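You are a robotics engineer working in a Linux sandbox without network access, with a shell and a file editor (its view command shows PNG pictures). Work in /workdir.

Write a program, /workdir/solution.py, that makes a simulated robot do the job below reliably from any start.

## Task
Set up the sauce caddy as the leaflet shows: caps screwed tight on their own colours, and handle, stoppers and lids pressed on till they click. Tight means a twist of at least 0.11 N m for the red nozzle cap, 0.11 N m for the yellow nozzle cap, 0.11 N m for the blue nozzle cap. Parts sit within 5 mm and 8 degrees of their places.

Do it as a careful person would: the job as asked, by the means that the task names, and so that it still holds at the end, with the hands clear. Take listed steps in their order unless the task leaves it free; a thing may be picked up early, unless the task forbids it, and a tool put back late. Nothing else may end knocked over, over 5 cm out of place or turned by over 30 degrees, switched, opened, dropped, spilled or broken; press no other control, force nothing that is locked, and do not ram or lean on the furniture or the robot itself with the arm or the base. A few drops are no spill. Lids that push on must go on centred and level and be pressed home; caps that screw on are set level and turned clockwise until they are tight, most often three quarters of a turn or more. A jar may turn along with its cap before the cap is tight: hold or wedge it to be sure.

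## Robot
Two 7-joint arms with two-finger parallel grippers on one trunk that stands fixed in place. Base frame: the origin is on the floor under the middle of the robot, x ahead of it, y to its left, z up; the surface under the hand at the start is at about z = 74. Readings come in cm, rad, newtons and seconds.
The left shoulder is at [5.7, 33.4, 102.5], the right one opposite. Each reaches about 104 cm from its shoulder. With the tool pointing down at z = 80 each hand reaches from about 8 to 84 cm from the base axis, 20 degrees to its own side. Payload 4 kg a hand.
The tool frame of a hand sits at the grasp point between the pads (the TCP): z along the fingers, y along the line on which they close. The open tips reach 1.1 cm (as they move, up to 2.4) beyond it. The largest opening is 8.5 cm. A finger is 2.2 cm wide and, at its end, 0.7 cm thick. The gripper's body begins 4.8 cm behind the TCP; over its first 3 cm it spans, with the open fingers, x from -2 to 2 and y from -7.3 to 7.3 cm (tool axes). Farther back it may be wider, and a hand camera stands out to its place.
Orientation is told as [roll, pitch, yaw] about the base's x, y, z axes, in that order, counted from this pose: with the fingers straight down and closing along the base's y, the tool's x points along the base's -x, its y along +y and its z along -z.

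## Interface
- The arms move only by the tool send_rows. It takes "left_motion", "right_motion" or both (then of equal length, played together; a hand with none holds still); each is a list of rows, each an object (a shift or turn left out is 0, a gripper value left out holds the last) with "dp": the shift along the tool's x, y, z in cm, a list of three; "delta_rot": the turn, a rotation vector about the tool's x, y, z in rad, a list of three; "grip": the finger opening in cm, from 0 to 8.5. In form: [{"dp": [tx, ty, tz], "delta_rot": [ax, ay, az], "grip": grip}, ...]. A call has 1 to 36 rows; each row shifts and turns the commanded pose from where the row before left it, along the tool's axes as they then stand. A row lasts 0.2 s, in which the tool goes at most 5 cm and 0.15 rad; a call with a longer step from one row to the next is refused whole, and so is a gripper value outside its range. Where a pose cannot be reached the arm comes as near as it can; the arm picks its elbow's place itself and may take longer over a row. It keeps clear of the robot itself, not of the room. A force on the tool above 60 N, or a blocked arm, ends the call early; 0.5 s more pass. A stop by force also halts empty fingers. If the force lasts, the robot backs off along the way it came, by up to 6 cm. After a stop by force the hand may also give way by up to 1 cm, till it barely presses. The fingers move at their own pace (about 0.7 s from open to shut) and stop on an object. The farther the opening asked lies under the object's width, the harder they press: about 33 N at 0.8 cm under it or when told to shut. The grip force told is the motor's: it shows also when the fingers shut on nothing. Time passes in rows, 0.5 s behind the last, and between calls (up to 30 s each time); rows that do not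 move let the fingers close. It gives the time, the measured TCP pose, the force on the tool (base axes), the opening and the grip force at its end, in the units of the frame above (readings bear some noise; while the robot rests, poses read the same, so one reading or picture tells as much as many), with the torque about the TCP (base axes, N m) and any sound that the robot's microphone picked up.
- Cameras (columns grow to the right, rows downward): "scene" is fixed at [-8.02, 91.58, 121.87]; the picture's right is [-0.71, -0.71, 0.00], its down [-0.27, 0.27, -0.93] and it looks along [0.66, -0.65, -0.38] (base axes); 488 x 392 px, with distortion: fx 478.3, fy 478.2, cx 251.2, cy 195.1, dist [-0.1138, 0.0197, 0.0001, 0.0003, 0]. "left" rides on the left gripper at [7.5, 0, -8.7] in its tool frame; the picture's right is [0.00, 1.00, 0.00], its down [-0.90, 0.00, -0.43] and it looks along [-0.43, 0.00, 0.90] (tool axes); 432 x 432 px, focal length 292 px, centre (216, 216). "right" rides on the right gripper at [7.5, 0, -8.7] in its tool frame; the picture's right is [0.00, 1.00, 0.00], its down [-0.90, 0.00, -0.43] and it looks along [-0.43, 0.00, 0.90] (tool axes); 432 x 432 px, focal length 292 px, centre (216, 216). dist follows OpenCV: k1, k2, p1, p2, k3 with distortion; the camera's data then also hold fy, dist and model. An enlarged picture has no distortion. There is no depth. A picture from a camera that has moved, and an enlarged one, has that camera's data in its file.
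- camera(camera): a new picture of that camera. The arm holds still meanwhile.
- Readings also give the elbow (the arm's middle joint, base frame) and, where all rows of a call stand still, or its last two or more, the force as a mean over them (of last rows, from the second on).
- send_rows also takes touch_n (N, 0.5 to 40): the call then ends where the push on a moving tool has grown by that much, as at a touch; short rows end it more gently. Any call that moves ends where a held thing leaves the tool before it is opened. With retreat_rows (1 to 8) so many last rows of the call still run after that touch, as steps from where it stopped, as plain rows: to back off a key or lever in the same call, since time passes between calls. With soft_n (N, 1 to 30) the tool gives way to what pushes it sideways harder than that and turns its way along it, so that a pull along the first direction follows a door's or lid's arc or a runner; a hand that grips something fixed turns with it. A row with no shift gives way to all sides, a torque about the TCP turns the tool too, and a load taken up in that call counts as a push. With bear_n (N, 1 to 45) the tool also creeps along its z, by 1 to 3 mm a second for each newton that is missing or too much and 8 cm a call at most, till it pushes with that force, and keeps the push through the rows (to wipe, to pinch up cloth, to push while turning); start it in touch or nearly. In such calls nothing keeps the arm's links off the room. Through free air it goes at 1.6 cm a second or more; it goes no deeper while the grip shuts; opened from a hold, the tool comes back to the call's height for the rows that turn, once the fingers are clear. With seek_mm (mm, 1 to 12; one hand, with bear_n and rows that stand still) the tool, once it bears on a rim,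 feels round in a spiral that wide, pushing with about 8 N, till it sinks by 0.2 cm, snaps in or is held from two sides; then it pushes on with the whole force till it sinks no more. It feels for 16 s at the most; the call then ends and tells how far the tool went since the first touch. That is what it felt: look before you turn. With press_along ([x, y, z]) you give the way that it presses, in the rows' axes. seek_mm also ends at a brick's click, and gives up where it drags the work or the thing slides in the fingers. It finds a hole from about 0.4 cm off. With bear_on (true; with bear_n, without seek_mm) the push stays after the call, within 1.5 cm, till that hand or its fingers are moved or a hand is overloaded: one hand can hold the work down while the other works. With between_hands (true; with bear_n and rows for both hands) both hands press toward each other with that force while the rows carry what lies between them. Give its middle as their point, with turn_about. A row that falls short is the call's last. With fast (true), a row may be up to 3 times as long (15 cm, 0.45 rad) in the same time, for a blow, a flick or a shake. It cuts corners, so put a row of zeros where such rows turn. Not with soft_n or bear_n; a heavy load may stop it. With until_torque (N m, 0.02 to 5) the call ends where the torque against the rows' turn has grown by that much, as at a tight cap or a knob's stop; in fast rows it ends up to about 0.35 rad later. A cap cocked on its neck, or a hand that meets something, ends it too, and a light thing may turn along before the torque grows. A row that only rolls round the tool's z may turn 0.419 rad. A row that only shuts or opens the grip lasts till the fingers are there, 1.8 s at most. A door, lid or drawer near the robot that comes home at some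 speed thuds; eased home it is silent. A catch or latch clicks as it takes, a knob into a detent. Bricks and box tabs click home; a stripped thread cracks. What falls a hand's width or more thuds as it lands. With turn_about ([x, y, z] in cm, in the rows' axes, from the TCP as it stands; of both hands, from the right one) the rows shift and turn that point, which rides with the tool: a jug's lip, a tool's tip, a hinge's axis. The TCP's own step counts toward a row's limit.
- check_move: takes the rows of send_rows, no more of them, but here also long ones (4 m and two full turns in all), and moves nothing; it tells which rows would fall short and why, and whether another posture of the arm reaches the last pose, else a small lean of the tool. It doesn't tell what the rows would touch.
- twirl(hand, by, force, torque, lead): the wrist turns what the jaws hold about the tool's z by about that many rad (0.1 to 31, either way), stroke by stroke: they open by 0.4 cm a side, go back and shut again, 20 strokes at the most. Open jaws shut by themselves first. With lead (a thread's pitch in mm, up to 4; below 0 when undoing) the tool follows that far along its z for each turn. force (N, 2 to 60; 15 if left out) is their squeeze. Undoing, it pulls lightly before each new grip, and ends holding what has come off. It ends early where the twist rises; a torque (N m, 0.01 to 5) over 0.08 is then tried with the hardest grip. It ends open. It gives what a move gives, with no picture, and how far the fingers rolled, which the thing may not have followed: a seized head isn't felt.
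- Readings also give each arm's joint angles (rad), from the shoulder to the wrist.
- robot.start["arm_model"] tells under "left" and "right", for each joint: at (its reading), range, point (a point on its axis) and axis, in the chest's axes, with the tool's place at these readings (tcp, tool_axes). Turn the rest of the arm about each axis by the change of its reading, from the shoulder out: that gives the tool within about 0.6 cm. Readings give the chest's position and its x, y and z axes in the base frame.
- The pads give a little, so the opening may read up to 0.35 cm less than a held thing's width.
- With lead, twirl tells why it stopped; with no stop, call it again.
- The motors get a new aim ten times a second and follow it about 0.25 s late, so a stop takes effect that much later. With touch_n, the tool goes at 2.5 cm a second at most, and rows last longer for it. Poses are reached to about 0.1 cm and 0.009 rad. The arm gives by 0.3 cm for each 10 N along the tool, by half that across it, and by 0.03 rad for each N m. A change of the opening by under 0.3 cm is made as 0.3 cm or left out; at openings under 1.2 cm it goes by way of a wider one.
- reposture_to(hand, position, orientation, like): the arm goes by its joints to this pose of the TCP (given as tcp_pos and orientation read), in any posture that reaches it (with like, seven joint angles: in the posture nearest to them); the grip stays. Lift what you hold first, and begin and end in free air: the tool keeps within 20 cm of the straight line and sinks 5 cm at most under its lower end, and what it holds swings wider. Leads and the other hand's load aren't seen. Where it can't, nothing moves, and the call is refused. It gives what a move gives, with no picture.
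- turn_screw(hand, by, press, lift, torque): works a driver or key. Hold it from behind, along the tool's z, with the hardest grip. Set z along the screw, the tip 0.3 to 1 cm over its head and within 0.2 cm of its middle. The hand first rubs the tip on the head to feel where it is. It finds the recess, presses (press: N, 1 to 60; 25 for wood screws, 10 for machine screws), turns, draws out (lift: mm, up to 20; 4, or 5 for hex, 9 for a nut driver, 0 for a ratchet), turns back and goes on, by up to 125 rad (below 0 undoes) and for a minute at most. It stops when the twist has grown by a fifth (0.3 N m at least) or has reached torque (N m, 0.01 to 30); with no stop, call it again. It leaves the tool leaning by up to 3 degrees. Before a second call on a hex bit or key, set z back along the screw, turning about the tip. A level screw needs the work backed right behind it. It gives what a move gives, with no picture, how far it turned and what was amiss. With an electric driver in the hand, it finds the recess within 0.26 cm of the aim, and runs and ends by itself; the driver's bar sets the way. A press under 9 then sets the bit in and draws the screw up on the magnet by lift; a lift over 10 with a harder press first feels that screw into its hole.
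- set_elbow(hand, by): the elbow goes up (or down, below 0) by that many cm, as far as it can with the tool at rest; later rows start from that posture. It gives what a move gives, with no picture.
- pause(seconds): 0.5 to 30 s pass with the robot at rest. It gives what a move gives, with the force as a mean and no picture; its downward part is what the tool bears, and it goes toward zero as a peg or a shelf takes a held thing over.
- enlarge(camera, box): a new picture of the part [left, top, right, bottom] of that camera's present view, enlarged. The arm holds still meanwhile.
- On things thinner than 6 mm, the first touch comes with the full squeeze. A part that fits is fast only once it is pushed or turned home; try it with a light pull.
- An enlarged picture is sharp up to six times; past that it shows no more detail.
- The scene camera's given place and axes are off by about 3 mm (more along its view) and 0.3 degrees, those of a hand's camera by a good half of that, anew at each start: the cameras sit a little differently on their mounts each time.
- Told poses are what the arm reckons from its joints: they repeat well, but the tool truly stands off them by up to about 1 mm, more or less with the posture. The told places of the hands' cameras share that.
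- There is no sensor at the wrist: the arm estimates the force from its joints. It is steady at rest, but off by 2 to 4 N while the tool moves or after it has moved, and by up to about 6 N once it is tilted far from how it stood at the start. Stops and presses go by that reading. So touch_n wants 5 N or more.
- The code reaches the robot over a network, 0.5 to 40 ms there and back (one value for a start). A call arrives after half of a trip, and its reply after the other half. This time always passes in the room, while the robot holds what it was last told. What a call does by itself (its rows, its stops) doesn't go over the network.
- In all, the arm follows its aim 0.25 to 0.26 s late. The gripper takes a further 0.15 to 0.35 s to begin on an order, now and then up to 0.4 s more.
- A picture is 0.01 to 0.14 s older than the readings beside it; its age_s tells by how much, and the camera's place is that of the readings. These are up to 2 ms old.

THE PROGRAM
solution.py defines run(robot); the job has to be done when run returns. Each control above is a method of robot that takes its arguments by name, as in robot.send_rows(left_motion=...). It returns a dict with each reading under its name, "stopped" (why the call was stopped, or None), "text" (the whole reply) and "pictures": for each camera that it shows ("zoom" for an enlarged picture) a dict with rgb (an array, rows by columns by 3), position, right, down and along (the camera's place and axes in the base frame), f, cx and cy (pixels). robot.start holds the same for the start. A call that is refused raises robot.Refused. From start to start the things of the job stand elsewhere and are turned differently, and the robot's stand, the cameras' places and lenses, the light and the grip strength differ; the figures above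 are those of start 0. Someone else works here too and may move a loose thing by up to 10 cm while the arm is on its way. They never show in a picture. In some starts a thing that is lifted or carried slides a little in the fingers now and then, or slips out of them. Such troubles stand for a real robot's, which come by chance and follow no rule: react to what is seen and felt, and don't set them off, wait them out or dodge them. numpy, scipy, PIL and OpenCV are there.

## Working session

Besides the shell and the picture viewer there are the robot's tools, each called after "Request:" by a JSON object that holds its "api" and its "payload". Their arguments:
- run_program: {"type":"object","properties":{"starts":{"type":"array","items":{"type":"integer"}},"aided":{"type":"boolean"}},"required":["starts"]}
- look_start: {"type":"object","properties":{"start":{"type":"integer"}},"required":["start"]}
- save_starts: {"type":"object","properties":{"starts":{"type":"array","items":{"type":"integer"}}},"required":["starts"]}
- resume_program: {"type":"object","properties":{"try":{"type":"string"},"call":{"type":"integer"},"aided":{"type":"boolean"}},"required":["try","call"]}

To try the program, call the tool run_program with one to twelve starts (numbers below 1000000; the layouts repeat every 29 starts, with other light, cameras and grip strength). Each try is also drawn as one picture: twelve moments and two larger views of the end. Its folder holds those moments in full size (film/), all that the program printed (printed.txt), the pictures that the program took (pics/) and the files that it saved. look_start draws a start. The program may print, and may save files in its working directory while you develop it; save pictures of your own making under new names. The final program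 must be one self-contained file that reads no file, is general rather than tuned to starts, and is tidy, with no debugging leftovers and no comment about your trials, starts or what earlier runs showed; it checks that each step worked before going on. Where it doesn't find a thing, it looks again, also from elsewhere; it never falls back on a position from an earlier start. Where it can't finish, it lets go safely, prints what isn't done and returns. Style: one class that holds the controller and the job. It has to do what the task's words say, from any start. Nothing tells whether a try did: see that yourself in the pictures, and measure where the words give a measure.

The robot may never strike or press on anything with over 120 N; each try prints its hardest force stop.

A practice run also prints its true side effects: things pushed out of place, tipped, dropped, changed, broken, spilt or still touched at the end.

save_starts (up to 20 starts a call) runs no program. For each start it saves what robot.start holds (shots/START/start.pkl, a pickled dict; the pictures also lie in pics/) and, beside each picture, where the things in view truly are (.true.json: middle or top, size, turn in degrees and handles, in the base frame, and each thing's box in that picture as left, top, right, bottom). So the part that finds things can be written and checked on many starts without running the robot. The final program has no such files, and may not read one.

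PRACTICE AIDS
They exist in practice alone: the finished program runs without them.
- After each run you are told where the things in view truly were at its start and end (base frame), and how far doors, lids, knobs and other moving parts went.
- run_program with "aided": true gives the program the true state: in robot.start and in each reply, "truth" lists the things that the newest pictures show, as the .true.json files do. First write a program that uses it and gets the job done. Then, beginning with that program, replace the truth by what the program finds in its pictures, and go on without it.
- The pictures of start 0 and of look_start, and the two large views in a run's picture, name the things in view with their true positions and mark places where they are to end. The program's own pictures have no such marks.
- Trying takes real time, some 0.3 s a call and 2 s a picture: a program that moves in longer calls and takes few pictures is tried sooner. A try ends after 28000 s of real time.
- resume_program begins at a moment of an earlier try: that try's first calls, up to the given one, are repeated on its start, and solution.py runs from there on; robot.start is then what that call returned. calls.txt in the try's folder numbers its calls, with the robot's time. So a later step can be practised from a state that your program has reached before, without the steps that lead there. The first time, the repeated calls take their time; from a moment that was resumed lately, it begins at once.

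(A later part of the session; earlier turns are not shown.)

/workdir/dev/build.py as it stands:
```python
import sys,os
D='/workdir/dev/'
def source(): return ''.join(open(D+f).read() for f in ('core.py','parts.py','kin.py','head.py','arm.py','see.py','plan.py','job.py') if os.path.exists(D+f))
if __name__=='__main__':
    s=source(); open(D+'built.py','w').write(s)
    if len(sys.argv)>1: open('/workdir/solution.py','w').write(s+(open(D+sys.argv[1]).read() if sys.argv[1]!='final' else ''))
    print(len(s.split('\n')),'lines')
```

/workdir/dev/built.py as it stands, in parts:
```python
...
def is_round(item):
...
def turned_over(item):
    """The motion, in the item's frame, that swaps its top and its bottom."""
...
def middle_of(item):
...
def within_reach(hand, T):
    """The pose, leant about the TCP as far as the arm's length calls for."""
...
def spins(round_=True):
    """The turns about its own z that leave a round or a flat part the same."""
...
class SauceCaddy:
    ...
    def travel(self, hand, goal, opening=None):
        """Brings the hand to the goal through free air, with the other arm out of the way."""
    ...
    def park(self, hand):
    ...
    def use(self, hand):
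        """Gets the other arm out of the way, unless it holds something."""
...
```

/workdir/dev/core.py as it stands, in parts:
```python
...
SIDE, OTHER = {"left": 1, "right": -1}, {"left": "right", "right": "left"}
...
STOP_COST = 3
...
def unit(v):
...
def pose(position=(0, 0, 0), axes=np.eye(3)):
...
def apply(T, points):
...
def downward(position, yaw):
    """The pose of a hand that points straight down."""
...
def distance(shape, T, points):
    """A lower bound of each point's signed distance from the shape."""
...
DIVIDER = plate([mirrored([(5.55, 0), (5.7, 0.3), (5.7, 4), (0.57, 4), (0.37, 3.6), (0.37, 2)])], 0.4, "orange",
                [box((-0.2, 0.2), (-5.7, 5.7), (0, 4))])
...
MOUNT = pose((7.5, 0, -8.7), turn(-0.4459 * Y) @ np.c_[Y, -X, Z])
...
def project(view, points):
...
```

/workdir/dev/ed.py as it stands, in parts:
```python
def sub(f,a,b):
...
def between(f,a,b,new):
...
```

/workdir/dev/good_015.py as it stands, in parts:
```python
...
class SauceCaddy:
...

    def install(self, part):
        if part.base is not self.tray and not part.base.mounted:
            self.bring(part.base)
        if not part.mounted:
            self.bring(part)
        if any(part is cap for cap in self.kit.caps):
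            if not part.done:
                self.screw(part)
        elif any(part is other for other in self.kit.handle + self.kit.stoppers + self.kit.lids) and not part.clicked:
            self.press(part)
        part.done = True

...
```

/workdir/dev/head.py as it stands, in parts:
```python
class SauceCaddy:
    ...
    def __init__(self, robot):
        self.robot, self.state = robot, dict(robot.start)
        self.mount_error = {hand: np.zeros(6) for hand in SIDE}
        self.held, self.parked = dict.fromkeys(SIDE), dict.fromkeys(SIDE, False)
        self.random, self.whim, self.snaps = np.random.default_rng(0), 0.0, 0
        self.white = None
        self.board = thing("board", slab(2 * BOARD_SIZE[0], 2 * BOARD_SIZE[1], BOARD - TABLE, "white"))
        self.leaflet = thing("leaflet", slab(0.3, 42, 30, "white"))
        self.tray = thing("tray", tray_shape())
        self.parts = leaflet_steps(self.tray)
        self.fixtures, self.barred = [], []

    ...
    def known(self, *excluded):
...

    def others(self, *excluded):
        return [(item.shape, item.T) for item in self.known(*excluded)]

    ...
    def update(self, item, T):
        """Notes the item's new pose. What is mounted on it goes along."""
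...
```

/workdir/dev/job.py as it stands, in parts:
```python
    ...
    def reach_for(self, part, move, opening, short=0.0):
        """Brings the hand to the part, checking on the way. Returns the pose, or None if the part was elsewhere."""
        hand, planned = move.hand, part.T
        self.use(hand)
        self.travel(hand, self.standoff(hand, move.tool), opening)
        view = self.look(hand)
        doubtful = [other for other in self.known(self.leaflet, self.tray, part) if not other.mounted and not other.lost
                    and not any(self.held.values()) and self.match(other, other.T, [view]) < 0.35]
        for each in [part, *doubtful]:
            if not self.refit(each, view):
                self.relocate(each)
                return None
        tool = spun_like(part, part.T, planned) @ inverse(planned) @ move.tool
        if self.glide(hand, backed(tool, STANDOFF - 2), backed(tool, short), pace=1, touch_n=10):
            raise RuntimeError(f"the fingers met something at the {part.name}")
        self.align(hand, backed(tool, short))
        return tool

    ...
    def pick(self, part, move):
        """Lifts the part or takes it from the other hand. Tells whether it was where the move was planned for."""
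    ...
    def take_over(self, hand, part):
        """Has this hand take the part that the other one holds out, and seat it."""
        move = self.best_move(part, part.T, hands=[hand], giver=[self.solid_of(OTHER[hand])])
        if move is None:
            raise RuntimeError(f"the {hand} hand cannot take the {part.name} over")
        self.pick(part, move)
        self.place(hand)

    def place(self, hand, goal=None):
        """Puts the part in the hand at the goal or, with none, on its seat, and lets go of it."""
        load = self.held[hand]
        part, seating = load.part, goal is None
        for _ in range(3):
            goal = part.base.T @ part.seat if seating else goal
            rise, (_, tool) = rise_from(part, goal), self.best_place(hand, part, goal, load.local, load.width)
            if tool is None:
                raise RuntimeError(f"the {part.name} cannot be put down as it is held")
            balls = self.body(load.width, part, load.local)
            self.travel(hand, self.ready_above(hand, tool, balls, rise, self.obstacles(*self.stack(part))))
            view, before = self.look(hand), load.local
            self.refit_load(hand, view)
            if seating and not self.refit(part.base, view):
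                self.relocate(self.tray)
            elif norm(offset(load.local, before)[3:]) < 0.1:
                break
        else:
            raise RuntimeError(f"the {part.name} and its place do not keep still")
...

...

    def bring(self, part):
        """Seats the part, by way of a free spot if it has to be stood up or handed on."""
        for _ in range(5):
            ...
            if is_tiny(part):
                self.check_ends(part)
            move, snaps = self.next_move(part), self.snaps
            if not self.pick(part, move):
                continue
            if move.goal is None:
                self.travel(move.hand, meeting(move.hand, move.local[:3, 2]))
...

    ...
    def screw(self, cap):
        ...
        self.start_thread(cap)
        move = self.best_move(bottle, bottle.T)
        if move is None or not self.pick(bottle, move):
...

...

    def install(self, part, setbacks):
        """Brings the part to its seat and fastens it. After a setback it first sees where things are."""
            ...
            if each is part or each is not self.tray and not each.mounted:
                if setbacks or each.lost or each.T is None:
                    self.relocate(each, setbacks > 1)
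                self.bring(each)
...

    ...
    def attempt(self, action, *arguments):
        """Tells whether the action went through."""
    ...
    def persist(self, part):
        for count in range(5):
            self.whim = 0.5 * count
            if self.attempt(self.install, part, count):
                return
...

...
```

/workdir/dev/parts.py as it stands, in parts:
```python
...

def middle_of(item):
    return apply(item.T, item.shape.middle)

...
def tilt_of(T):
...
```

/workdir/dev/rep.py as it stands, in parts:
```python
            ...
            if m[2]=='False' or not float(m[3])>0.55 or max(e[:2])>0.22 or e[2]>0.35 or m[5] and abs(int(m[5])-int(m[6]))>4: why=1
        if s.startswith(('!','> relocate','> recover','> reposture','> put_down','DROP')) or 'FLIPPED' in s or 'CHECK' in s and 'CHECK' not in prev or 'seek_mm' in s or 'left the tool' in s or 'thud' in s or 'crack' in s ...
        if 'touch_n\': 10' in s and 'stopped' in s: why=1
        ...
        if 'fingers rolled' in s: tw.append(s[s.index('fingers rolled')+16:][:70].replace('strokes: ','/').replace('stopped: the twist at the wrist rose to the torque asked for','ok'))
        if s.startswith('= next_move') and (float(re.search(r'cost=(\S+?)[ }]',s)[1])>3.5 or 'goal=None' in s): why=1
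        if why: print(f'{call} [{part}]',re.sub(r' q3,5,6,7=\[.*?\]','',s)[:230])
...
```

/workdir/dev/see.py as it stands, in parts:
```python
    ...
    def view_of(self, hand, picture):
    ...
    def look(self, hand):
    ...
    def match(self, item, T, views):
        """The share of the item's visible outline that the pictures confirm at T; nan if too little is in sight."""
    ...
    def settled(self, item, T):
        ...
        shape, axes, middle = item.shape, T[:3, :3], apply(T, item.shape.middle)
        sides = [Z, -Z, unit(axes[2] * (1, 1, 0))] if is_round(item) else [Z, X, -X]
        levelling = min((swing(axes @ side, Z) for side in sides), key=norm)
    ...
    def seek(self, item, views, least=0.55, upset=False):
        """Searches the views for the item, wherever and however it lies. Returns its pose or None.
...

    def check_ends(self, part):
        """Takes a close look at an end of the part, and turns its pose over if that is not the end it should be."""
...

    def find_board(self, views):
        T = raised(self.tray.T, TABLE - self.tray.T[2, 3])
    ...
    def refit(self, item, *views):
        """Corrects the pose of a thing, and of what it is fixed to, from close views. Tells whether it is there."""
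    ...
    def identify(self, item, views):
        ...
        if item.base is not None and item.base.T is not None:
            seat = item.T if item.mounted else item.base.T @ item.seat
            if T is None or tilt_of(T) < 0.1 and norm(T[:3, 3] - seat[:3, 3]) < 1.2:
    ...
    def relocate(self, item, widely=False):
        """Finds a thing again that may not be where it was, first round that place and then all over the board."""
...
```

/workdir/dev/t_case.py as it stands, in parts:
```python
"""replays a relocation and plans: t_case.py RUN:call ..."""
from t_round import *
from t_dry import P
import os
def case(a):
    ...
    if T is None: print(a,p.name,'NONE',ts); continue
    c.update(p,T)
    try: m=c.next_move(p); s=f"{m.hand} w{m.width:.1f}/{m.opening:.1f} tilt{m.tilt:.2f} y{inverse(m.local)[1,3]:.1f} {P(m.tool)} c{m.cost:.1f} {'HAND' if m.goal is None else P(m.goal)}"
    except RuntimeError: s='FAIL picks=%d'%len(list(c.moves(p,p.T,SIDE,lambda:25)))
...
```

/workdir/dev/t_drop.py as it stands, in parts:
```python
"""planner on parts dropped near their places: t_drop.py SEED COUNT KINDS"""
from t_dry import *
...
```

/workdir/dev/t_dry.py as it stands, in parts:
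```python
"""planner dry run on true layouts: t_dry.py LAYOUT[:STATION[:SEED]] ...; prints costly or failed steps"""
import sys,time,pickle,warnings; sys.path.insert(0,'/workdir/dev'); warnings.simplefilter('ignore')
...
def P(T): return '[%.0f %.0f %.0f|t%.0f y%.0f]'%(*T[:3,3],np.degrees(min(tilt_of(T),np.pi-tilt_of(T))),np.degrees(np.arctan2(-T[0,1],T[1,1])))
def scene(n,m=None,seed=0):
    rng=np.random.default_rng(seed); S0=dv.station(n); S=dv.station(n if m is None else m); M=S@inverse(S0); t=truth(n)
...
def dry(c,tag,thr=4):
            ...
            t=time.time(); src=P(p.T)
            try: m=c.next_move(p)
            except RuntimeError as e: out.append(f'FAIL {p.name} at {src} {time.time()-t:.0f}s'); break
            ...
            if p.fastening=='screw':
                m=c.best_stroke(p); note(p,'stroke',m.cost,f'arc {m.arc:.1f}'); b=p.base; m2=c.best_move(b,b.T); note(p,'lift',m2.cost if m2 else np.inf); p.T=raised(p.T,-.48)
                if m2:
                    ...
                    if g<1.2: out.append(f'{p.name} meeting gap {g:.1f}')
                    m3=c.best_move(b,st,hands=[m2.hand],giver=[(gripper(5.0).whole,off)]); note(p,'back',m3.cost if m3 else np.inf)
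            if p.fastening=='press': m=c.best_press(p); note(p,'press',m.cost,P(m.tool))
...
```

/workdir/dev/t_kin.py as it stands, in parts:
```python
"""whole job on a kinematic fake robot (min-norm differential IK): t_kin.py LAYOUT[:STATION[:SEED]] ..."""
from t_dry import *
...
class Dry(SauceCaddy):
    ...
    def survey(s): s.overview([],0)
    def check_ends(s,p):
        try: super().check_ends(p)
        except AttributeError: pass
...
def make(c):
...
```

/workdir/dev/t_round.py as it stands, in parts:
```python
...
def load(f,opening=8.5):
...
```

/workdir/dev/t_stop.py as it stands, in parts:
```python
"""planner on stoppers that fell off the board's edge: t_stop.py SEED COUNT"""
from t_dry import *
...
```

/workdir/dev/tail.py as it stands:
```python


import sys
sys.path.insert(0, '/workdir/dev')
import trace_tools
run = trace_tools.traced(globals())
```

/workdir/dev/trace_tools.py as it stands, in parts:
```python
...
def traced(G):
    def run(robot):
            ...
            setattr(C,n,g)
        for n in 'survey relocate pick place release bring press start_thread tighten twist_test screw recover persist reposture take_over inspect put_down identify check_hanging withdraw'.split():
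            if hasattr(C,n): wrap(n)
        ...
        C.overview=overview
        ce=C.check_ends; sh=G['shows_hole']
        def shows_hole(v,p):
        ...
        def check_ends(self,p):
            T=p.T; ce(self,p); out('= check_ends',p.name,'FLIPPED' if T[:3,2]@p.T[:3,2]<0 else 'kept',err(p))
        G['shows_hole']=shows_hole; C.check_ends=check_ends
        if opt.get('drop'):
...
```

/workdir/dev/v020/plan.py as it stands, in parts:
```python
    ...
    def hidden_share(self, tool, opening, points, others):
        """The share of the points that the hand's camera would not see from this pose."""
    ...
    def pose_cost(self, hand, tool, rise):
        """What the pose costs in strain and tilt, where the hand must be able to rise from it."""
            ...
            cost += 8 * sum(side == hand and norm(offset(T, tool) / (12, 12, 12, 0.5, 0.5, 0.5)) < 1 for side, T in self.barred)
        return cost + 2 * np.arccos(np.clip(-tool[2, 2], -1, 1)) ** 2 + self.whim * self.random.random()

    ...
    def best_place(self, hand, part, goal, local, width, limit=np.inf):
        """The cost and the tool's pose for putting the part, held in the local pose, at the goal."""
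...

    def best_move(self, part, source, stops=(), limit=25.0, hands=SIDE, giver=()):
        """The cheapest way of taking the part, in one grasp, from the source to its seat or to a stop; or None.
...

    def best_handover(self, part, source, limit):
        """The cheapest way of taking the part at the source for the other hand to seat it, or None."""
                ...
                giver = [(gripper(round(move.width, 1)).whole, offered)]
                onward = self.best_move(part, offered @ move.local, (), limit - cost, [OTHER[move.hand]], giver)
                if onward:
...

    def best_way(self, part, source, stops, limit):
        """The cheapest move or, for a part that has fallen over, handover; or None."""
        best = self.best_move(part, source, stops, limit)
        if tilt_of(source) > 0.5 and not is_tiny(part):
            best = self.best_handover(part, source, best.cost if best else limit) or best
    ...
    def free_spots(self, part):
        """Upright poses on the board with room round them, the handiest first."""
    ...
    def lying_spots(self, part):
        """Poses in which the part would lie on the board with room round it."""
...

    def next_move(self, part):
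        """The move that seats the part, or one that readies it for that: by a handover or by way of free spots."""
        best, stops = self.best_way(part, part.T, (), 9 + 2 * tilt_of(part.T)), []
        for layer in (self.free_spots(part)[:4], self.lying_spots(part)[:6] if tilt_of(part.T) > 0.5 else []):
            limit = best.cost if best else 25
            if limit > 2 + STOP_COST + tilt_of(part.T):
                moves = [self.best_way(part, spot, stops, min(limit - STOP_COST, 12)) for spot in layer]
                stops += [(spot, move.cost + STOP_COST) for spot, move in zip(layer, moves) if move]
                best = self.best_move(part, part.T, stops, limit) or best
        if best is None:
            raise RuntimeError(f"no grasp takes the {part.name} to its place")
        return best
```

```bash
cd /workdir/dev && export OMP_NUM_THREADS=1; python3 - <<'E'
from ed import *
between('see.py','''    def check_ends(''','''    def find_board(''','''    def view_facing(self, part, axis):
        """A close view of the part from as nearly along the axis as the hands can get."""
        middle, options = middle_of(part), []
        for hand, spin in product(SIDE, spins()[::2]):
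            tool = within_reach(hand, pose(middle) @ spin @ downward((-12, 0, 19), 0))
            facing = abs(axis @ unit((tool @ MOUNT)[:3, 3] - middle))
            hidden = self.hidden_share(tool, 8.5, apply(part.T, part.skin), self.others(part))
            options.append((self.pose_cost(hand, tool, 0) + 0.5 * self.parked[hand] + 9 * (hidden - facing), hand, tool))
        _, hand, tool = min(options, key=lambda option: option[0])
        self.use(hand)
        self.travel(hand, tool, 8.5)
        view = self.look(hand)
        if not self.refit(part, view):
            raise RuntimeError(f"the {part.name} has left its place")
        return view

    def check_hole(self, stopper):
        """Sees which end of the stopper is open, and turns its pose over if need be."""
        view = self.view_facing(stopper, stopper.T[:3, 2])
        corner = np.clip(project(view, middle_of(stopper)) - 36, 0, np.array(view.size) - 72).astype(int)
        reply = self.robot.enlarge(camera=view.hand, box=np.r_[corner, corner + 72].tolist())
        view = self.view_of(view.hand, reply["pictures"]["zoom"])
        if shows_hole(view, stopper) == (stopper.T[:3, 2] @ (view.T[:3, 3] - middle_of(stopper)) > 0):
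            stopper.T = stopper.T @ turned_over(stopper)

    def check_notch(self, divider):
        """Sees which edge of the divider has the notch, and turns its pose over if need be."""
        view = self.view_facing(divider, divider.T[:3, 0])
        flipped = divider.T @ turned_over(divider)
        if self.match(divider, flipped, [view]) > self.match(divider, divider.T, [view]) + 0.02:
            divider.T = flipped

''')
sub('job.py','''                self.check_ends(part)
''','''                self.check_hole(part)
            elif part.shape is DIVIDER and self.setbacks:
                self.check_notch(part)
''')
sub('job.py','''def install(self, part, setbacks):''','''def install(self, part):''')
sub('job.py','''if setbacks or each.lost or each.T is None:
                    self.relocate(each, setbacks > 1)''','''if self.setbacks or each.lost or each.T is None:
                    self.relocate(each, self.setbacks > 1)''')
sub('job.py','''            self.whim = 0.5 * count
            if self.attempt(self.install, part, count):''','''            self.setbacks = count
            if self.attempt(self.install, part):''')
sub('head.py','''self.random, self.whim, self.snaps = np.random.default_rng(0), 0.0, 0''','''self.random, self.setbacks, self.snaps = np.random.default_rng(0), 0, 0''')
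sub('plan.py','''self.whim * self.random.random()''','''self.setbacks * self.random.uniform(0, 0.5)''')
sub('see.py','''sides = [Z, -Z, unit(axes[2] * (1, 1, 0))] if is_round(item) else [Z, X, -X]''','''sides = [Z, -Z, unit(axes[2] * (1, 1, 0))] if is_round(item) else [Z, -Z, X, -X]''')
sub('trace_tools.py','''ce=C.check_ends;''','''ce=C.check_hole; cn=C.check_notch;''')
sub('trace_tools.py','''T=p.T; ce(self,p);''','''T=p.T; (ce if 'stopper' in p.name else cn)(self,p);''')
sub('trace_tools.py','''C.check_ends=check_ends''','''C.check_hole=C.check_notch=check_ends''')
sub('t_kin.py','''    def check_ends(s,p):
        try: super().check_ends(p)''','''    def check_hole(s,p):
        try: super().check_hole(p)''')
sub('t_case.py','''    c.update(p,T)
''','''    if p.shape is DIVIDER and c.match(p,T@turned_over(p),views)>c.match(p,T,views): T=T@turned_over(p)
    c.update(p,T)
''')
E
python3 build.py; python3 lint.py; (python3 t_case.py 022_start32:145 019_start16:305 022_start34:256 022_start29:118 022_start34:74 > /tmp/dry1.txt & python3 t_case.py 022_start38:126 022_start40:123 022_start44:73 022_start44:275 022_start32:120; wait; cat /tmp/dry1.txt)
```

```text
1810 lines
unused globals ['y']
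unused methods set()
long lines 20 146
022_start38:126 right divider q0.92 [ 69.3 -27.3  75.9] 117 [([69.3, -27.2, 75.9], 116)] right w3.9/5.6 tilt1.22 y-5.7 [69 -22 78|t7 y-86] c7.0 HAND 1s
022_start40:123 right divider q0.92 [ 73.9 -21.1  76. ] 119 [([73.9, -21.1, 75.9], 117)] right w3.6/5.3 tilt1.02 y-5.7 [73 -16 77|t3 y-76] c9.7 HAND 7s
022_start44:73 left divider q0.92 [ 62.5 -51.9  75.9] 118 [([62.5, -51.9, 75.9], 116)] FAIL picks=0 14s
022_start44:275 right divider q0.92 [ 64.3 -37.1  75.9] 117 [([64.3, -37.1, 75.9], 116), ([62.5, -51.9, 75.9], 116)] FAIL picks=0 15s
022_start32:120 right divider q0.92 [ 74.9 -21.2  76. ] 118 [([75.0, -21.2, 75.9], 116)] right w3.6/5.3 tilt1.02 y5.7 [76 -27 77|t3 y-75] c7.7 HAND 9s
022_start32:145 right divider q0.93 [ 75.1 -20.9  76.8] 180 [([75.2, -20.9, 76.8], 180)] right w0.4/2.1 tilt3.14 y-0.0 [75 -21 79|t0 y-75] c6.5 HAND 1s
019_start16:305 left divider q0.95 [ 66.4 -38.6  76.8] 180 [([66.5, -38.6, 76.8], 180)] right w0.4/2.1 tilt3.14 y-0.0 [66 -39 81|t0 y96] c6.2 HAND 1s
022_start34:256 right divider q0.77 [ 65.9 -32.5  76.5] 136 [([65.9, -32.5, 76.3], 132)] FAIL picks=0 15s
022_start29:118 right divider q0.91 [71.6 -6.6 75.9] 118 [([71.6, -6.6, 75.9], 117)] right w3.9/5.6 tilt1.22 y-5.7 [70 -1 78|t8 y-78] c6.9 HAND 2s
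022_start34:74 left divider q0.92 [ 66.1 -32.7  76. ] 119 [([66.1, -32.7, 75.9], 116)] right w3.9/5.6 tilt1.22 y5.7 [66 -38 78|t9 y89] c6.8 HAND 1s
```

```bash
cd /workdir/dev && export OMP_NUM_THREADS=1; python3 - <<'E'
from ed import *
between('plan.py','''    def best_move(''','''    def best_handover(''','''    def best_move(self, part, source, goals, limit=25.0, hands=SIDE, giver=()):
        """The cheapest way of taking the part, in one grasp, from the source to one of the goals; or None.

        Each goal is a pose with the cost of getting on from there.
        """
        best = None
        for move in self.moves(part, source, hands, lambda: limit, giver):
            for goal, onward in goals:
                if move.cost + onward + 2 * (tilt_of(goal) - move.tilt) ** 2 < limit:
                    cost, _ = self.best_place(move.hand, part, goal, move.local, move.width, limit - move.cost - onward)
                    if move.cost + cost + onward < limit:
                        limit = move.cost + cost + onward
                        best = Record(**{**vars(move), "goal": goal, "cost": limit})
        return best

''')
sub('plan.py','''self.best_move(part, offered @ move.local, (), limit - cost, [OTHER[move.hand]], giver)''','''self.best_move(part, offered @ move.local, [(seat_of(part), 0)], limit - cost,
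                                        [OTHER[move.hand]], giver)''')
sub('plan.py','''    def best_way(self, part, source, stops, limit):''','''    def best_way(self, part, source, goals, limit):''')
sub('plan.py','''best = self.best_move(part, source, stops, limit)
''','''best = self.best_move(part, source, goals, limit)
''')
between('plan.py','''    def next_move(''',None,'''    def next_move(self, part):
        """The move that seats the part, or readies it for that by a handover or by way of free spots; or None."""
        goals = [(seat_of(part), 0)]
        best = self.best_way(part, part.T, goals, 9 + 2 * tilt_of(part.T))
        for layer in (self.free_spots(part)[:4], self.lying_spots(part)[:6] if tilt_of(part.T) > 0.5 else []):
            limit = best.cost if best else 25
            if limit > 2 + STOP_COST + tilt_of(part.T):
                moves = [self.best_way(part, spot, goals, min(limit - STOP_COST, 12)) for spot in layer]
                goals += [(spot, move.cost + STOP_COST) for spot, move in zip(layer, moves) if move]
                best = self.best_move(part, part.T, goals, limit) or best
        return best
''')
sub('parts.py','''def middle_of(''','''def seat_of(part):
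    return part.base.T @ part.seat


def middle_of(''')
sub('job.py','''part.base.T @ part.seat''','''seat_of(part)''')
sub('see.py','''item.base.T @ item.seat''','''seat_of(item)''')
sub('job.py','''self.best_move(part, part.T, hands=[hand]''','''self.best_move(part, part.T, [(seat_of(part), 0)], hands=[hand]''')
sub('job.py','''self.best_move(bottle, bottle.T)''','''self.best_move(bottle, bottle.T, [(seat_of(bottle), 0)])''')
sub('job.py','''            if not self.pick(part, move):
                continue
''','''            if move is None:
                self.make_room(part)
            if move is None or not self.pick(part, move):
                continue
''')
sub('job.py','''    def bring(self''','''    def make_room(self, part):
        """Sets aside the loose part that crowds this one most."""
        points, loose = apply(part.T, part.skin), filter(is_round, self.loose(part))
        for other in sorted(loose, key=lambda other: distance(other.shape, other.T, points).min() / other.shape.bound):
            if distance(other.shape, other.T, points).min() < 1.5 * other.shape.bound:
                spots = [(spot, 0) for spot in self.free_spots(other) if norm(spot[:3, 3] - middle_of(part)) > 18]
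                move = self.best_move(other, other.T, spots[:6])
                if move:
                    return self.pick(other, move) and self.place(move.hand, move.goal)
        raise RuntimeError(f"no grasp takes the {part.name} to its place")

    def bring(self''')
sub('job.py','''        doubtful = [other for other in self.known(self.leaflet, self.tray, part) if not other.mounted and not other.lost
                    and not any(self.held.values()) and self.match(other, other.T, [view]) < 0.35]
        for each in [part, *doubtful]:''','''        near = [] if any(self.held.values()) else self.loose(part)
        for each in [part, *(other for other in near if self.match(other, other.T, [view]) < 0.35)]:''')
sub('head.py','''    def others(''','''    def loose(self, *excluded):
        return [part for part in self.known(self.leaflet, self.tray, *excluded) if not (part.mounted or part.lost)]

    def others(''')
for f in ('t_dry.py','t_case.py','t_stop.py','t_drop.py'): sub(f,'c.next_move(p)','nm(c,p)')
sub('t_dry.py','def scene(','''def nm(c,p):
    m=c.next_move(p)
    if m is None: raise RuntimeError('no grasp')
    return m
def scene(''')
sub('t_case.py','import P','import P,nm')
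sub('t_dry.py','c.best_move(b,b.T)','c.best_move(b,b.T,[(seat_of(b),0)])'); sub('t_dry.py','c.best_move(b,st,','c.best_move(b,st,[(seat_of(b),0)],')
sub('trace_tools.py','check_hanging withdraw','check_hanging withdraw make_room')
sub('rep.py',"""s.startswith('= next_move') and (""","""s.startswith('= next_move') and ('cost' not in s or """)
sub('rep.py',"""'> put_down',""","""'> put_down','> make_room',""")
E
python3 build.py; python3 lint.py; cat > t_casekin.py <<'E'
"""replays a relocation, then brings the part on the fake robot"""
from t_case import *
from t_kin import make,built
import re
for a in sys.argv[1:]:
    c,p,views,r=case(a); T=c.seek(p,views,.55,True); t=time.time()
    if p.shape is DIVIDER and c.match(p,T@turned_over(p),views)>c.match(p,T,views): T=T@turned_over(p)
    c.update(p,T); p.mounted=False; c.robot=Record(start=pickle.load(open('/workdir/shots/0/start.pkl','rb'))); d=make(c); pk=d.pick
    d.pick=lambda q,m:(d.notes.append(f'{q.name} {m.hand[0]} w{m.width:.1f} c{m.cost:.1f}'),pk(q,m))[1]
    d.park('left'); d.park('right'); ok=d.attempt(d.bring,p); print(a,ok,d.robot.low,' | '.join(d.notes),'%.0fs'%(time.time()-t),flush=True)
E
(python3 t_casekin.py 022_start44:73 022_start44:275 019_start17:1617 > /tmp/dry1.txt 2>&1 & python3 t_casekin.py 022_start32:145 019_start16:305 022_start29:118 022_start34:74 022_start38:126 022_start40:123; wait; cat /tmp/dry1.txt)
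```

```text
1829 lines
unused globals ['y']
unused methods set()
long lines 20 146
022_start32:145 True (114, '') right divider r w0.4 c6.7 | right divider l w0.4 c3.2 3s
019_start16:305 True (122, '') left divider r w0.4 c6.4 | left divider l w0.4 c3.0 3s
022_start29:118 True (120, '') right divider r w3.9 c7.1 | right divider l w0.4 c0.7 6s
022_start34:74 True (120, '') left divider r w3.9 c7.0 | left divider l w0.4 c0.7 2s
022_start38:126 True (115, '') right divider r w3.9 c7.2 | right divider l w0.4 c0.9 5s
022_start40:123 True (113, '') right divider r w3.6 c9.9 | right divider l w0.4 c0.8 8s
022_start44:73 True (114, '') shaker r w4.6 c0.1 | left divider r w3.9 c7.5 | left divider l w0.4 c1.1 25s
022_start44:275 False (123, '') soy bottle r w2.9 c0.2 | green jar r w4.9 c0.0 | !: no grasp takes the right divider to its place make_room 43s
019_start17:1617 False (127, '') green jar l w4.9 c0.0 | !: no grasp takes the red stopper to its place make_room 81s
```

```bash
cd /workdir/dev; echo '{"draw":0,"setbacks":10,"drop":{"seed":3,"h":[2,16],"tilt":[0,0.04],"more":1,"p":{"divider":0.7,"handle":0.5,"bottle":0.5,"cap":0.6,"bottle+":0.3,"stopper":0.7,"shaker":0.6,"jar":0.6,"lid":0.7}}}' > opt.json; python3 build.py tail.py
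```

```text
1829 lines
```

Request:
{"api": "run_program", "payload": {"starts": [58,61,63,67,69,73], "aided": true}}

```text
start 58: the program ran to its end; ended at 1785 s after 1243 calls; force stops 0; side effects: caddy red top on the floor; caddy yellow top on the floor; picture: runs/023_start58/film.png
truly, at the start (base frame, cm): short orange divider middle [73.5, -6.3, 76.8], turned -78.0 degrees; short orange divider middle [76.5, -21.0, 76.8], turned -78.0 degrees; chilli sauce bottle middle [56.2, 42.6, 80.7], turned 176.0 degrees; peanut sauce bottle middle [58.0, 61.0, 76.5], turned 12.0 degrees; sweet soy sauce bottle middle [52.5, 23.3, 80.7], turned -32.0 degrees; green topping jar middle [52.4, -8.6, 78.2], turned -112.0 degrees; pink topping jar middle [64.5, -17.3, 78.2], turned -157.0 degrees; steel pepper shaker middle [66.9, -27.0, 79.2], turned 90.0 degrees; black carrying handle middle [69.6, -14.7, 81.0], turned -78.0 degrees; red nozzle cap middle [40.1, 10.8, 76.6], turned -121.0 degrees; red tip stopper middle [50.1, 4.9, 75.8], turned -8.0 degrees; yellow nozzle cap middle [43.7, 18.1, 76.9], turned 10.0 degrees; yellow tip stopper middle [50.0, 49.7, 75.8], turned 8.0 degrees; blue nozzle cap middle [43.5, 33.6, 76.9], turned 74.0 degrees; blue tip stopper middle [65.0, 41.9, 75.8], turned -81.0 degrees; green jar lid middle [54.9, -34.4, 75.4], turned -40.0 degrees
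truly, at the end (base frame, cm): short orange divider middle [59.9, 7.3, 77.2], turned -169.0 degrees; short orange divider middle [74.0, -21.8, 76.2], turned -69.0 degrees; chilli sauce bottle middle [61.1, 16.6, 81.1], turned -162.0 degrees; peanut sauce bottle middle [62.3, 10.7, 81.1], turned -140.0 degrees; sweet soy sauce bottle middle [63.4, 4.8, 81.1], turned -112.0 degrees; green topping jar middle [52.1, -8.6, 78.2], turned -112.0 degrees; pink topping jar middle [64.1, -17.4, 78.2], turned -157.0 degrees; steel pepper shaker middle [66.5, -27.2, 79.2], turned 90.0 degrees; black carrying handle middle [59.3, 10.1, 81.4], turned -79.0 degrees; red tip stopper middle [49.9, 4.8, 75.8], turned -9.0 degrees; yellow tip stopper middle [49.9, 49.7, 75.8], turned 8.0 degrees; blue nozzle cap middle [42.2, 32.9, 76.9], turned 84.0 degrees; blue tip stopper middle [65.0, 41.8, 75.8], turned -82.0 degrees; green jar lid middle [54.6, -34.5, 75.4], turned -39.0 degrees; delivery label middle [85.7, -50.8, 81.5], turned -78.0 degrees; label feeder middle [88.2, -50.2, 77.7], turned -78.0 degrees
Setback: the left divider slipped out of the hand.
Setback: the fingers met something at the left divider.
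Setback: the fingers met something at the left divider.
Setback: the fingers met something at the left divider.
Setback: the fingers met something at the left divider.
Setback: the fingers missed the handle.
Setback: the yellow cap is nowhere to be seen.
Setback: the yellow cap is nowhere to be seen.
Setback: the yellow cap is nowhere to be seen.
Setback: the yellow cap is nowhere to be seen.
Setback: the red cap is nowhere to be seen.
real 1954 s, robot 1785 s, calls 1243

start 61: the program ran to its end; ended at 3512 s after 2276 calls; force stops 0; side effects: caddy red top on the floor; caddy pink jar was dropped, not set down; caddy red bottle was dropped, not set down; caddy blue bottle was dropped, not set down; caddy handle was dropped, not set down; picture: runs/023_start61/film.png
truly, at the start (base frame, cm): short orange divider middle [73.1, -6.1, 76.8], turned -75.0 degrees; short orange divider middle [76.9, -20.6, 76.8], turned -75.0 degrees; chilli sauce bottle middle [41.4, 58.3, 76.4], turned -165.0 degrees; peanut sauce bottle middle [73.9, 41.5, 76.4], turned 100.0 degrees; sweet soy sauce bottle middle [60.7, 25.2, 80.7], turned 34.0 degrees; green topping jar middle [47.0, 4.3, 78.2], turned -119.0 degrees; pink topping jar middle [65.2, -18.5, 78.2], turned 21.0 degrees; steel pepper shaker middle [66.9, -27.2, 79.2], turned 95.0 degrees; black carrying handle middle [69.6, -14.7, 81.0], turned -75.0 degrees; red nozzle cap middle [35.3, 23.6, 76.7], turned -116.0 degrees; red tip stopper middle [66.4, 15.4, 75.8], turned -173.0 degrees; yellow nozzle cap middle [45.5, 12.6, 76.9], turned 153.0 degrees; yellow tip stopper middle [40.2, 42.9, 75.8], turned 73.0 degrees; blue nozzle cap middle [44.9, 32.3, 76.9], turned -117.0 degrees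; blue tip stopper middle [52.9, 38.1, 75.8], turned -166.0 degrees; green jar lid middle [57.5, -18.1, 75.6], turned 108.0 degrees
truly, at the end (base frame, cm): chilli sauce bottle middle [59.7, 16.0, 81.1], turned 177.0 degrees; peanut sauce bottle middle [61.5, 10.3, 81.1], turned -2.0 degrees; sweet soy sauce bottle middle [62.9, 4.6, 81.1], turned 139.0 degrees; green topping jar middle [54.0, 14.7, 78.6], turned -50.0 degrees; pink topping jar middle [57.1, 2.8, 78.6], turned 128.0 degrees; steel pepper shaker middle [55.4, 8.7, 79.6], turned 63.0 degrees; black carrying handle middle [58.4, 9.5, 81.4], turned -75.0 degrees; red tip stopper middle [66.4, 15.4, 75.8], turned -173.0 degrees; yellow nozzle cap middle [61.5, 10.3, 88.0], turned 100.0 degrees; yellow tip stopper middle [61.5, 10.3, 89.7], turned -10.0 degrees; blue nozzle cap middle [62.9, 4.6, 88.0], turned -147.0 degrees; blue tip stopper middle [62.9, 4.6, 89.7], turned 18.0 degrees; green jar lid middle [54.0, 14.7, 81.7], turned -36.0 degrees; pink jar lid middle [57.1, 2.8, 81.7], turned 65.0 degrees; delivery label middle [87.6, -49.8, 81.5], turned -75.0 degrees; label feeder middle [90.1, -49.2, 77.7], turned -75.0 degrees
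Setback: the left hand finds no way to its goal.
Setback: the red cap is nowhere to be seen.
Setback: the red cap is nowhere to be seen.
Setback: the red cap is nowhere to be seen.
Setback: the red cap is nowhere to be seen.
Setback: the soy bottle slipped out of the hand.
Setback: the yellow stopper has left its place.
Setback: the green lid slipped out of the hand.
Setback: the red cap is nowhere to be seen.
Setback: the red cap is nowhere to be seen.
Setback: the red cap is nowhere to be seen.
real 4389 s, robot 3512 s, calls 2276

start 63: the program ran to its end; ended at 2730 s after 1733 calls; force stops 0; side effects: caddy blue top on the floor; picture: runs/023_start63/film.png
truly, at the start (base frame, cm): short orange divider middle [68.3, -17.7, 76.8], turned -91.0 degrees; short orange divider middle [68.1, -32.7, 76.8], turned -91.0 degrees; chilli sauce bottle middle [69.2, 27.6, 80.7], turned -165.0 degrees; peanut sauce bottle middle [81.6, 37.2, 76.3], turned 86.0 degrees; sweet soy sauce bottle middle [63.6, 19.3, 80.7], turned -14.0 degrees; green topping jar middle [69.6, 4.1, 78.2], turned -81.0 degrees; pink topping jar middle [52.5, -40.1, 78.2], turned 0.0 degrees; steel pepper shaker middle [41.5, -32.3, 79.2], turned 158.0 degrees; black carrying handle middle [62.7, -25.1, 81.0], turned -91.0 degrees; red nozzle cap middle [46.5, 42.5, 76.9], turned -69.0 degrees; red tip stopper middle [44.9, 14.0, 75.8], turned -177.0 degrees; yellow nozzle cap middle [46.3, 2.3, 76.9], turned -79.0 degrees; yellow tip stopper middle [40.1, 39.6, 75.0], turned -94.0 degrees; blue nozzle cap middle [41.2, 19.5, 76.9], turned -75.0 degrees; blue tip stopper middle [62.2, 41.9, 75.8], turned 123.0 degrees; green jar lid middle [57.3, -30.2, 75.6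], turned -54.0 degrees
truly, at the end (base frame, cm): short orange divider middle [58.3, 4.5, 77.2], turned -1.0 degrees; chilli sauce bottle middle [61.4, 7.3, 81.1], turned 163.0 degrees; peanut sauce bottle middle [61.4, 1.4, 81.1], turned -122.0 degrees; sweet soy sauce bottle middle [61.2, -4.5, 81.1], turned 63.0 degrees; green topping jar middle [74.5, 9.2, 76.4], turned -3.0 degrees; pink topping jar middle [52.5, -40.1, 78.2], turned 0.0 degrees; steel pepper shaker middle [55.2, 1.6, 79.6], turned 48.0 degrees; black carrying handle middle [58.3, 1.5, 81.4], turned 89.0 degrees; red nozzle cap middle [61.4, 7.3, 88.0], turned -50.0 degrees; red tip stopper middle [61.4, 7.3, 89.7], turned -149.0 degrees; yellow nozzle cap middle [61.4, 1.4, 88.2], turned 47.0 degrees; yellow tip stopper middle [40.1, 39.6, 75.0], turned -94.0 degrees; blue tip stopper middle [62.2, 41.9, 75.8], turned 123.0 degrees; green jar lid middle [57.3, -30.2, 75.6], turned -54.0 degrees; pink jar lid middle [43.0, -13.4, 75.6], turned 94.0 degrees; delivery label middle [70.6, -63.7, 81.5], turned -91.0 degrees
Setback: the peanut bottle is nowhere to be seen.
Setback: the peanut bottle is nowhere to be seen.
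Setback: the peanut bottle is nowhere to be seen.
Setback: the blue cap is nowhere to be seen.
Setback: the blue cap is nowhere to be seen.
Setback: the blue cap is nowhere to be seen.
Setback: the blue cap is nowhere to be seen.
Setback: no grasp takes the green jar to its place.
Setback: no grasp takes the green jar to its place.
Setback: no grasp takes the green jar to its place.
Setback: no grasp takes the green jar to its place.
real 3694 s, robot 2730 s, calls 1733

start 67: the program ran to its end; ended at 2466 s after 1549 calls; force stops 0; side effects: caddy yellow bottle on the floor; caddy blue top on the floor; picture: runs/023_start67/film.png
truly, at the start (base frame, cm): short orange divider middle [71.3, -27.2, 76.8], turned -86.0 degrees; short orange divider middle [72.3, -42.1, 76.8], turned -86.0 degrees; chilli sauce bottle middle [63.4, 17.2, 80.7], turned 153.0 degrees; peanut sauce bottle middle [42.9, 21.8, 80.7], turned -28.0 degrees; sweet soy sauce bottle middle [51.0, 4.5, 80.7], turned -171.0 degrees; green topping jar middle [53.6, -29.2, 78.2], turned 19.0 degrees; pink topping jar middle [45.5, -45.4, 78.2], turned -171.0 degrees; steel pepper shaker middle [60.3, -48.5, 79.2], turned -178.0 degrees; black carrying handle middle [66.3, -35.0, 81.0], turned -86.0 degrees; red nozzle cap middle [42.6, 14.0, 76.9], turned -166.0 degrees; red tip stopper middle [71.2, -1.5, 75.8], turned -47.0 degrees; yellow nozzle cap middle [44.2, -10.4, 76.9], turned 69.0 degrees; yellow tip stopper middle [43.8, 27.6, 75.8], turned 4.0 degrees; blue nozzle cap middle [42.9, 6.3, 76.9], turned 76.0 degrees; blue tip stopper middle [59.9, 34.7, 74.8], turned -176.0 degrees; green jar lid middle [44.4, -37.3, 75.6], turned 165.0 degrees
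truly, at the end (base frame, cm): short orange divider middle [59.9, -11.8, 77.2], turned 4.0 degrees; short orange divider middle [59.6, -5.9, 77.2], turned 3.0 degrees; chilli sauce bottle middle [62.4, -2.8, 81.1], turned 101.0 degrees; sweet soy sauce bottle middle [63.1, -14.4, 81.1], turned -88.0 degrees; black carrying handle middle [59.7, -8.9, 81.4], turned -87.0 degrees; red nozzle cap middle [62.4, -2.8, 88.0], turned 10.0 degrees; red tip stopper middle [78.3, 2.8, 75.2], turned -86.0 degrees; yellow tip stopper middle [43.8, 27.6, 75.8], turned 4.0 degrees; blue tip stopper middle [59.9, 34.7, 74.8], turned -176.0 degrees; sauce caddy leaflet middle [88.4, -15.2, 87.3], turned -91.0 degrees; teal sauce caddy middle [59.7, -8.9, 77.0], turned -87.0 degrees; white drying board middle [57.7, -9.0, 75.5], turned -86.0 degrees
Setback: the peanut bottle is nowhere to be seen.
Setback: the peanut bottle is nowhere to be seen.
Setback: the peanut bottle is nowhere to be seen.
Setback: the peanut bottle is nowhere to be seen.
Setback: the blue cap is nowhere to be seen.
Setback: the blue cap is nowhere to be seen.
Setback: the blue cap is nowhere to be seen.
Setback: the blue cap is nowhere to be seen.
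Setback: the blue cap is nowhere to be seen.
Setback: the blue cap is nowhere to be seen.
Setback: no grasp takes the red stopper to its place.
real 2678 s, robot 2466 s, calls 1549

start 69: the program ran to its end; ended at 3825 s after 2478 calls; force stops 0; side effects: caddy green lid on the floor; picture: runs/023_start69/film.png
truly, at the start (base frame, cm): short orange divider middle [75.7, -20.7, 76.8], turned -76.0 degrees; short orange divider middle [79.4, -35.2, 76.8], turned -76.0 degrees; chilli sauce bottle middle [38.7, 14.7, 80.7], turned -85.0 degrees; peanut sauce bottle middle [74.0, 33.6, 76.4], turned 98.0 degrees; sweet soy sauce bottle middle [71.0, 1.1, 80.7], turned -157.0 degrees; green topping jar middle [64.4, -18.6, 78.2], turned 55.0 degrees; pink topping jar middle [62.1, -41.5, 78.2], turned -166.0 degrees; steel pepper shaker middle [53.9, -41.6, 79.2], turned 12.0 degrees; black carrying handle middle [72.2, -29.3, 81.0], turned -76.0 degrees; red nozzle cap middle [45.8, 25.7, 76.9], turned -179.0 degrees; red tip stopper middle [49.6, 4.2, 75.8], turned -112.0 degrees; yellow nozzle cap middle [58.0, 9.1, 76.9], turned 30.0 degrees; yellow tip stopper middle [51.2, 35.0, 75.8], turned -6.0 degrees; blue nozzle cap middle [60.8, 40.3, 76.5], turned -78.0 degrees; blue tip stopper middle [46.3, 20.9, 75.8], turned -132.0 degrees; green jar lid middle [43.9, -13.6, 75.4], turned 145.0 degrees
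truly, at the end (base frame, cm): chilli sauce bottle middle [62.0, 1.5, 81.1], turned -124.0 degrees; peanut sauce bottle middle [63.4, -4.3, 81.1], turned -140.0 degrees; sweet soy sauce bottle middle [64.7, -9.8, 81.1], turned -63.0 degrees; green topping jar middle [56.0, 0.1, 78.6], turned -97.0 degrees; pink topping jar middle [58.8, -11.4, 78.6], turned -156.0 degrees; steel pepper shaker middle [57.4, -5.7, 79.6], turned 78.0 degrees; black carrying handle middle [60.4, -5.0, 81.4], turned -77.0 degrees; red nozzle cap middle [62.0, 1.5, 88.0], turned -148.0 degrees; red tip stopper middle [62.0, 1.5, 89.7], turned -60.0 degrees; yellow nozzle cap middle [63.4, -4.3, 88.0], turned -5.0 degrees; yellow tip stopper middle [63.4, -4.3, 89.7], turned 19.0 degrees; blue nozzle cap middle [64.7, -9.8, 88.0], turned -176.0 degrees; blue tip stopper middle [64.7, -9.8, 89.7], turned 166.0 degrees; pink jar lid middle [58.8, -11.4, 81.7], turned -62.0 degrees; delivery label middle [89.8, -64.6, 81.5], turned -76.0 degrees; label feeder middle [92.3, -63.9, 77.7], turned -76.0 degrees
Setback: the fingers missed the right divider.
Setback: the fingers missed the right divider.
Setback: the fingers missed the green jar.
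Setback: the green lid is nowhere to be seen.
Setback: the green lid is nowhere to be seen.
Setback: the green lid is nowhere to be seen.
Setback: the green lid is nowhere to be seen.
Setback: the green lid is nowhere to be seen.
Setback: the green lid is nowhere to be seen.
Setback: the green lid is nowhere to be seen.
Setback: the green lid is nowhere to be seen.
real 4509 s, robot 3825 s, calls 2478

start 73: the program ran to its end; ended at 3374 s after 2059 calls; force stops 0; side effects: none; picture: runs/023_start73/film.png
truly, at the start (base frame, cm): short orange divider middle [66.3, -37.2, 76.8], turned -97.0 degrees; short orange divider middle [64.6, -52.1, 76.8], turned -97.0 degrees; chilli sauce bottle middle [45.7, 21.1, 80.7], turned -56.0 degrees; peanut sauce bottle middle [84.5, 7.3, 76.3], turned -101.0 degrees; sweet soy sauce bottle middle [67.9, -26.7, 80.7], turned -83.0 degrees; green topping jar middle [56.4, -31.6, 78.2], turned 175.0 degrees; pink topping jar middle [41.1, -27.5, 78.2], turned -46.0 degrees; steel pepper shaker middle [56.5, -57.1, 79.2], turned -37.0 degrees; black carrying handle middle [60.0, -44.0, 81.0], turned -97.0 degrees; red nozzle cap middle [62.2, 23.1, 76.9], turned -140.0 degrees; red tip stopper middle [47.5, -4.6, 75.8], turned -26.0 degrees; yellow nozzle cap middle [53.8, -2.1, 76.9], turned 119.0 degrees; yellow tip stopper middle [51.9, 15.4, 75.8], turned 84.0 degrees; blue nozzle cap middle [40.9, -5.5, 76.6], turned 6.0 degrees; blue tip stopper middle [62.6, 14.3, 75.8], turned 77.0 degrees; green jar lid middle [37.3, -35.1, 75.4], turned -107.0 degrees
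truly, at the end (base frame, cm): short orange divider middle [58.1, -19.9, 77.2], turned -8.0 degrees; chilli sauce bottle middle [62.4, -11.5, 81.1], turned -123.0 degrees; peanut sauce bottle middle [61.5, -17.3, 81.1], turned -142.0 degrees; sweet soy sauce bottle middle [60.6, -23.2, 81.1], turned 8.0 degrees; green topping jar middle [56.6, -10.5, 78.6], turned -68.0 degrees; pink topping jar middle [54.9, -22.5, 78.6], turned -145.0 degrees; steel pepper shaker middle [55.4, -16.5, 79.6], turned 76.0 degrees; black carrying handle middle [58.6, -17.0, 81.4], turned 82.0 degrees; red nozzle cap middle [62.4, -11.5, 88.0], turned -42.0 degrees; red tip stopper middle [62.4, -11.5, 89.7], turned -63.0 degrees; yellow nozzle cap middle [61.5, -17.3, 88.0], turned 140.0 degrees; yellow tip stopper middle [61.5, -17.3, 89.7], turned -113.0 degrees; blue nozzle cap middle [60.6, -23.2, 88.0], turned 148.0 degrees; blue tip stopper middle [60.6, -23.2, 89.7], turned 131.0 degrees; green jar lid middle [37.8, -42.2, 75.6], turned 153.0 degrees; pink jar lid middle [54.9, -22.5, 81.7], turned -114.0 degrees
Setback: the green lid does not go into its place.
Setback: the green lid does not go into its place.
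Setback: the green lid does not go into its place.
Setback: the green lid does not go into its place.
Setback: the green lid does not go into its place.
Setback: the green lid does not go into its place.
Setback: the green lid does not go into its place.
Setback: the green lid does not go into its place.
Setback: the green lid does not go into its place.
Not done: green lid.
real 5329 s, robot 3374 s, calls 2059
```

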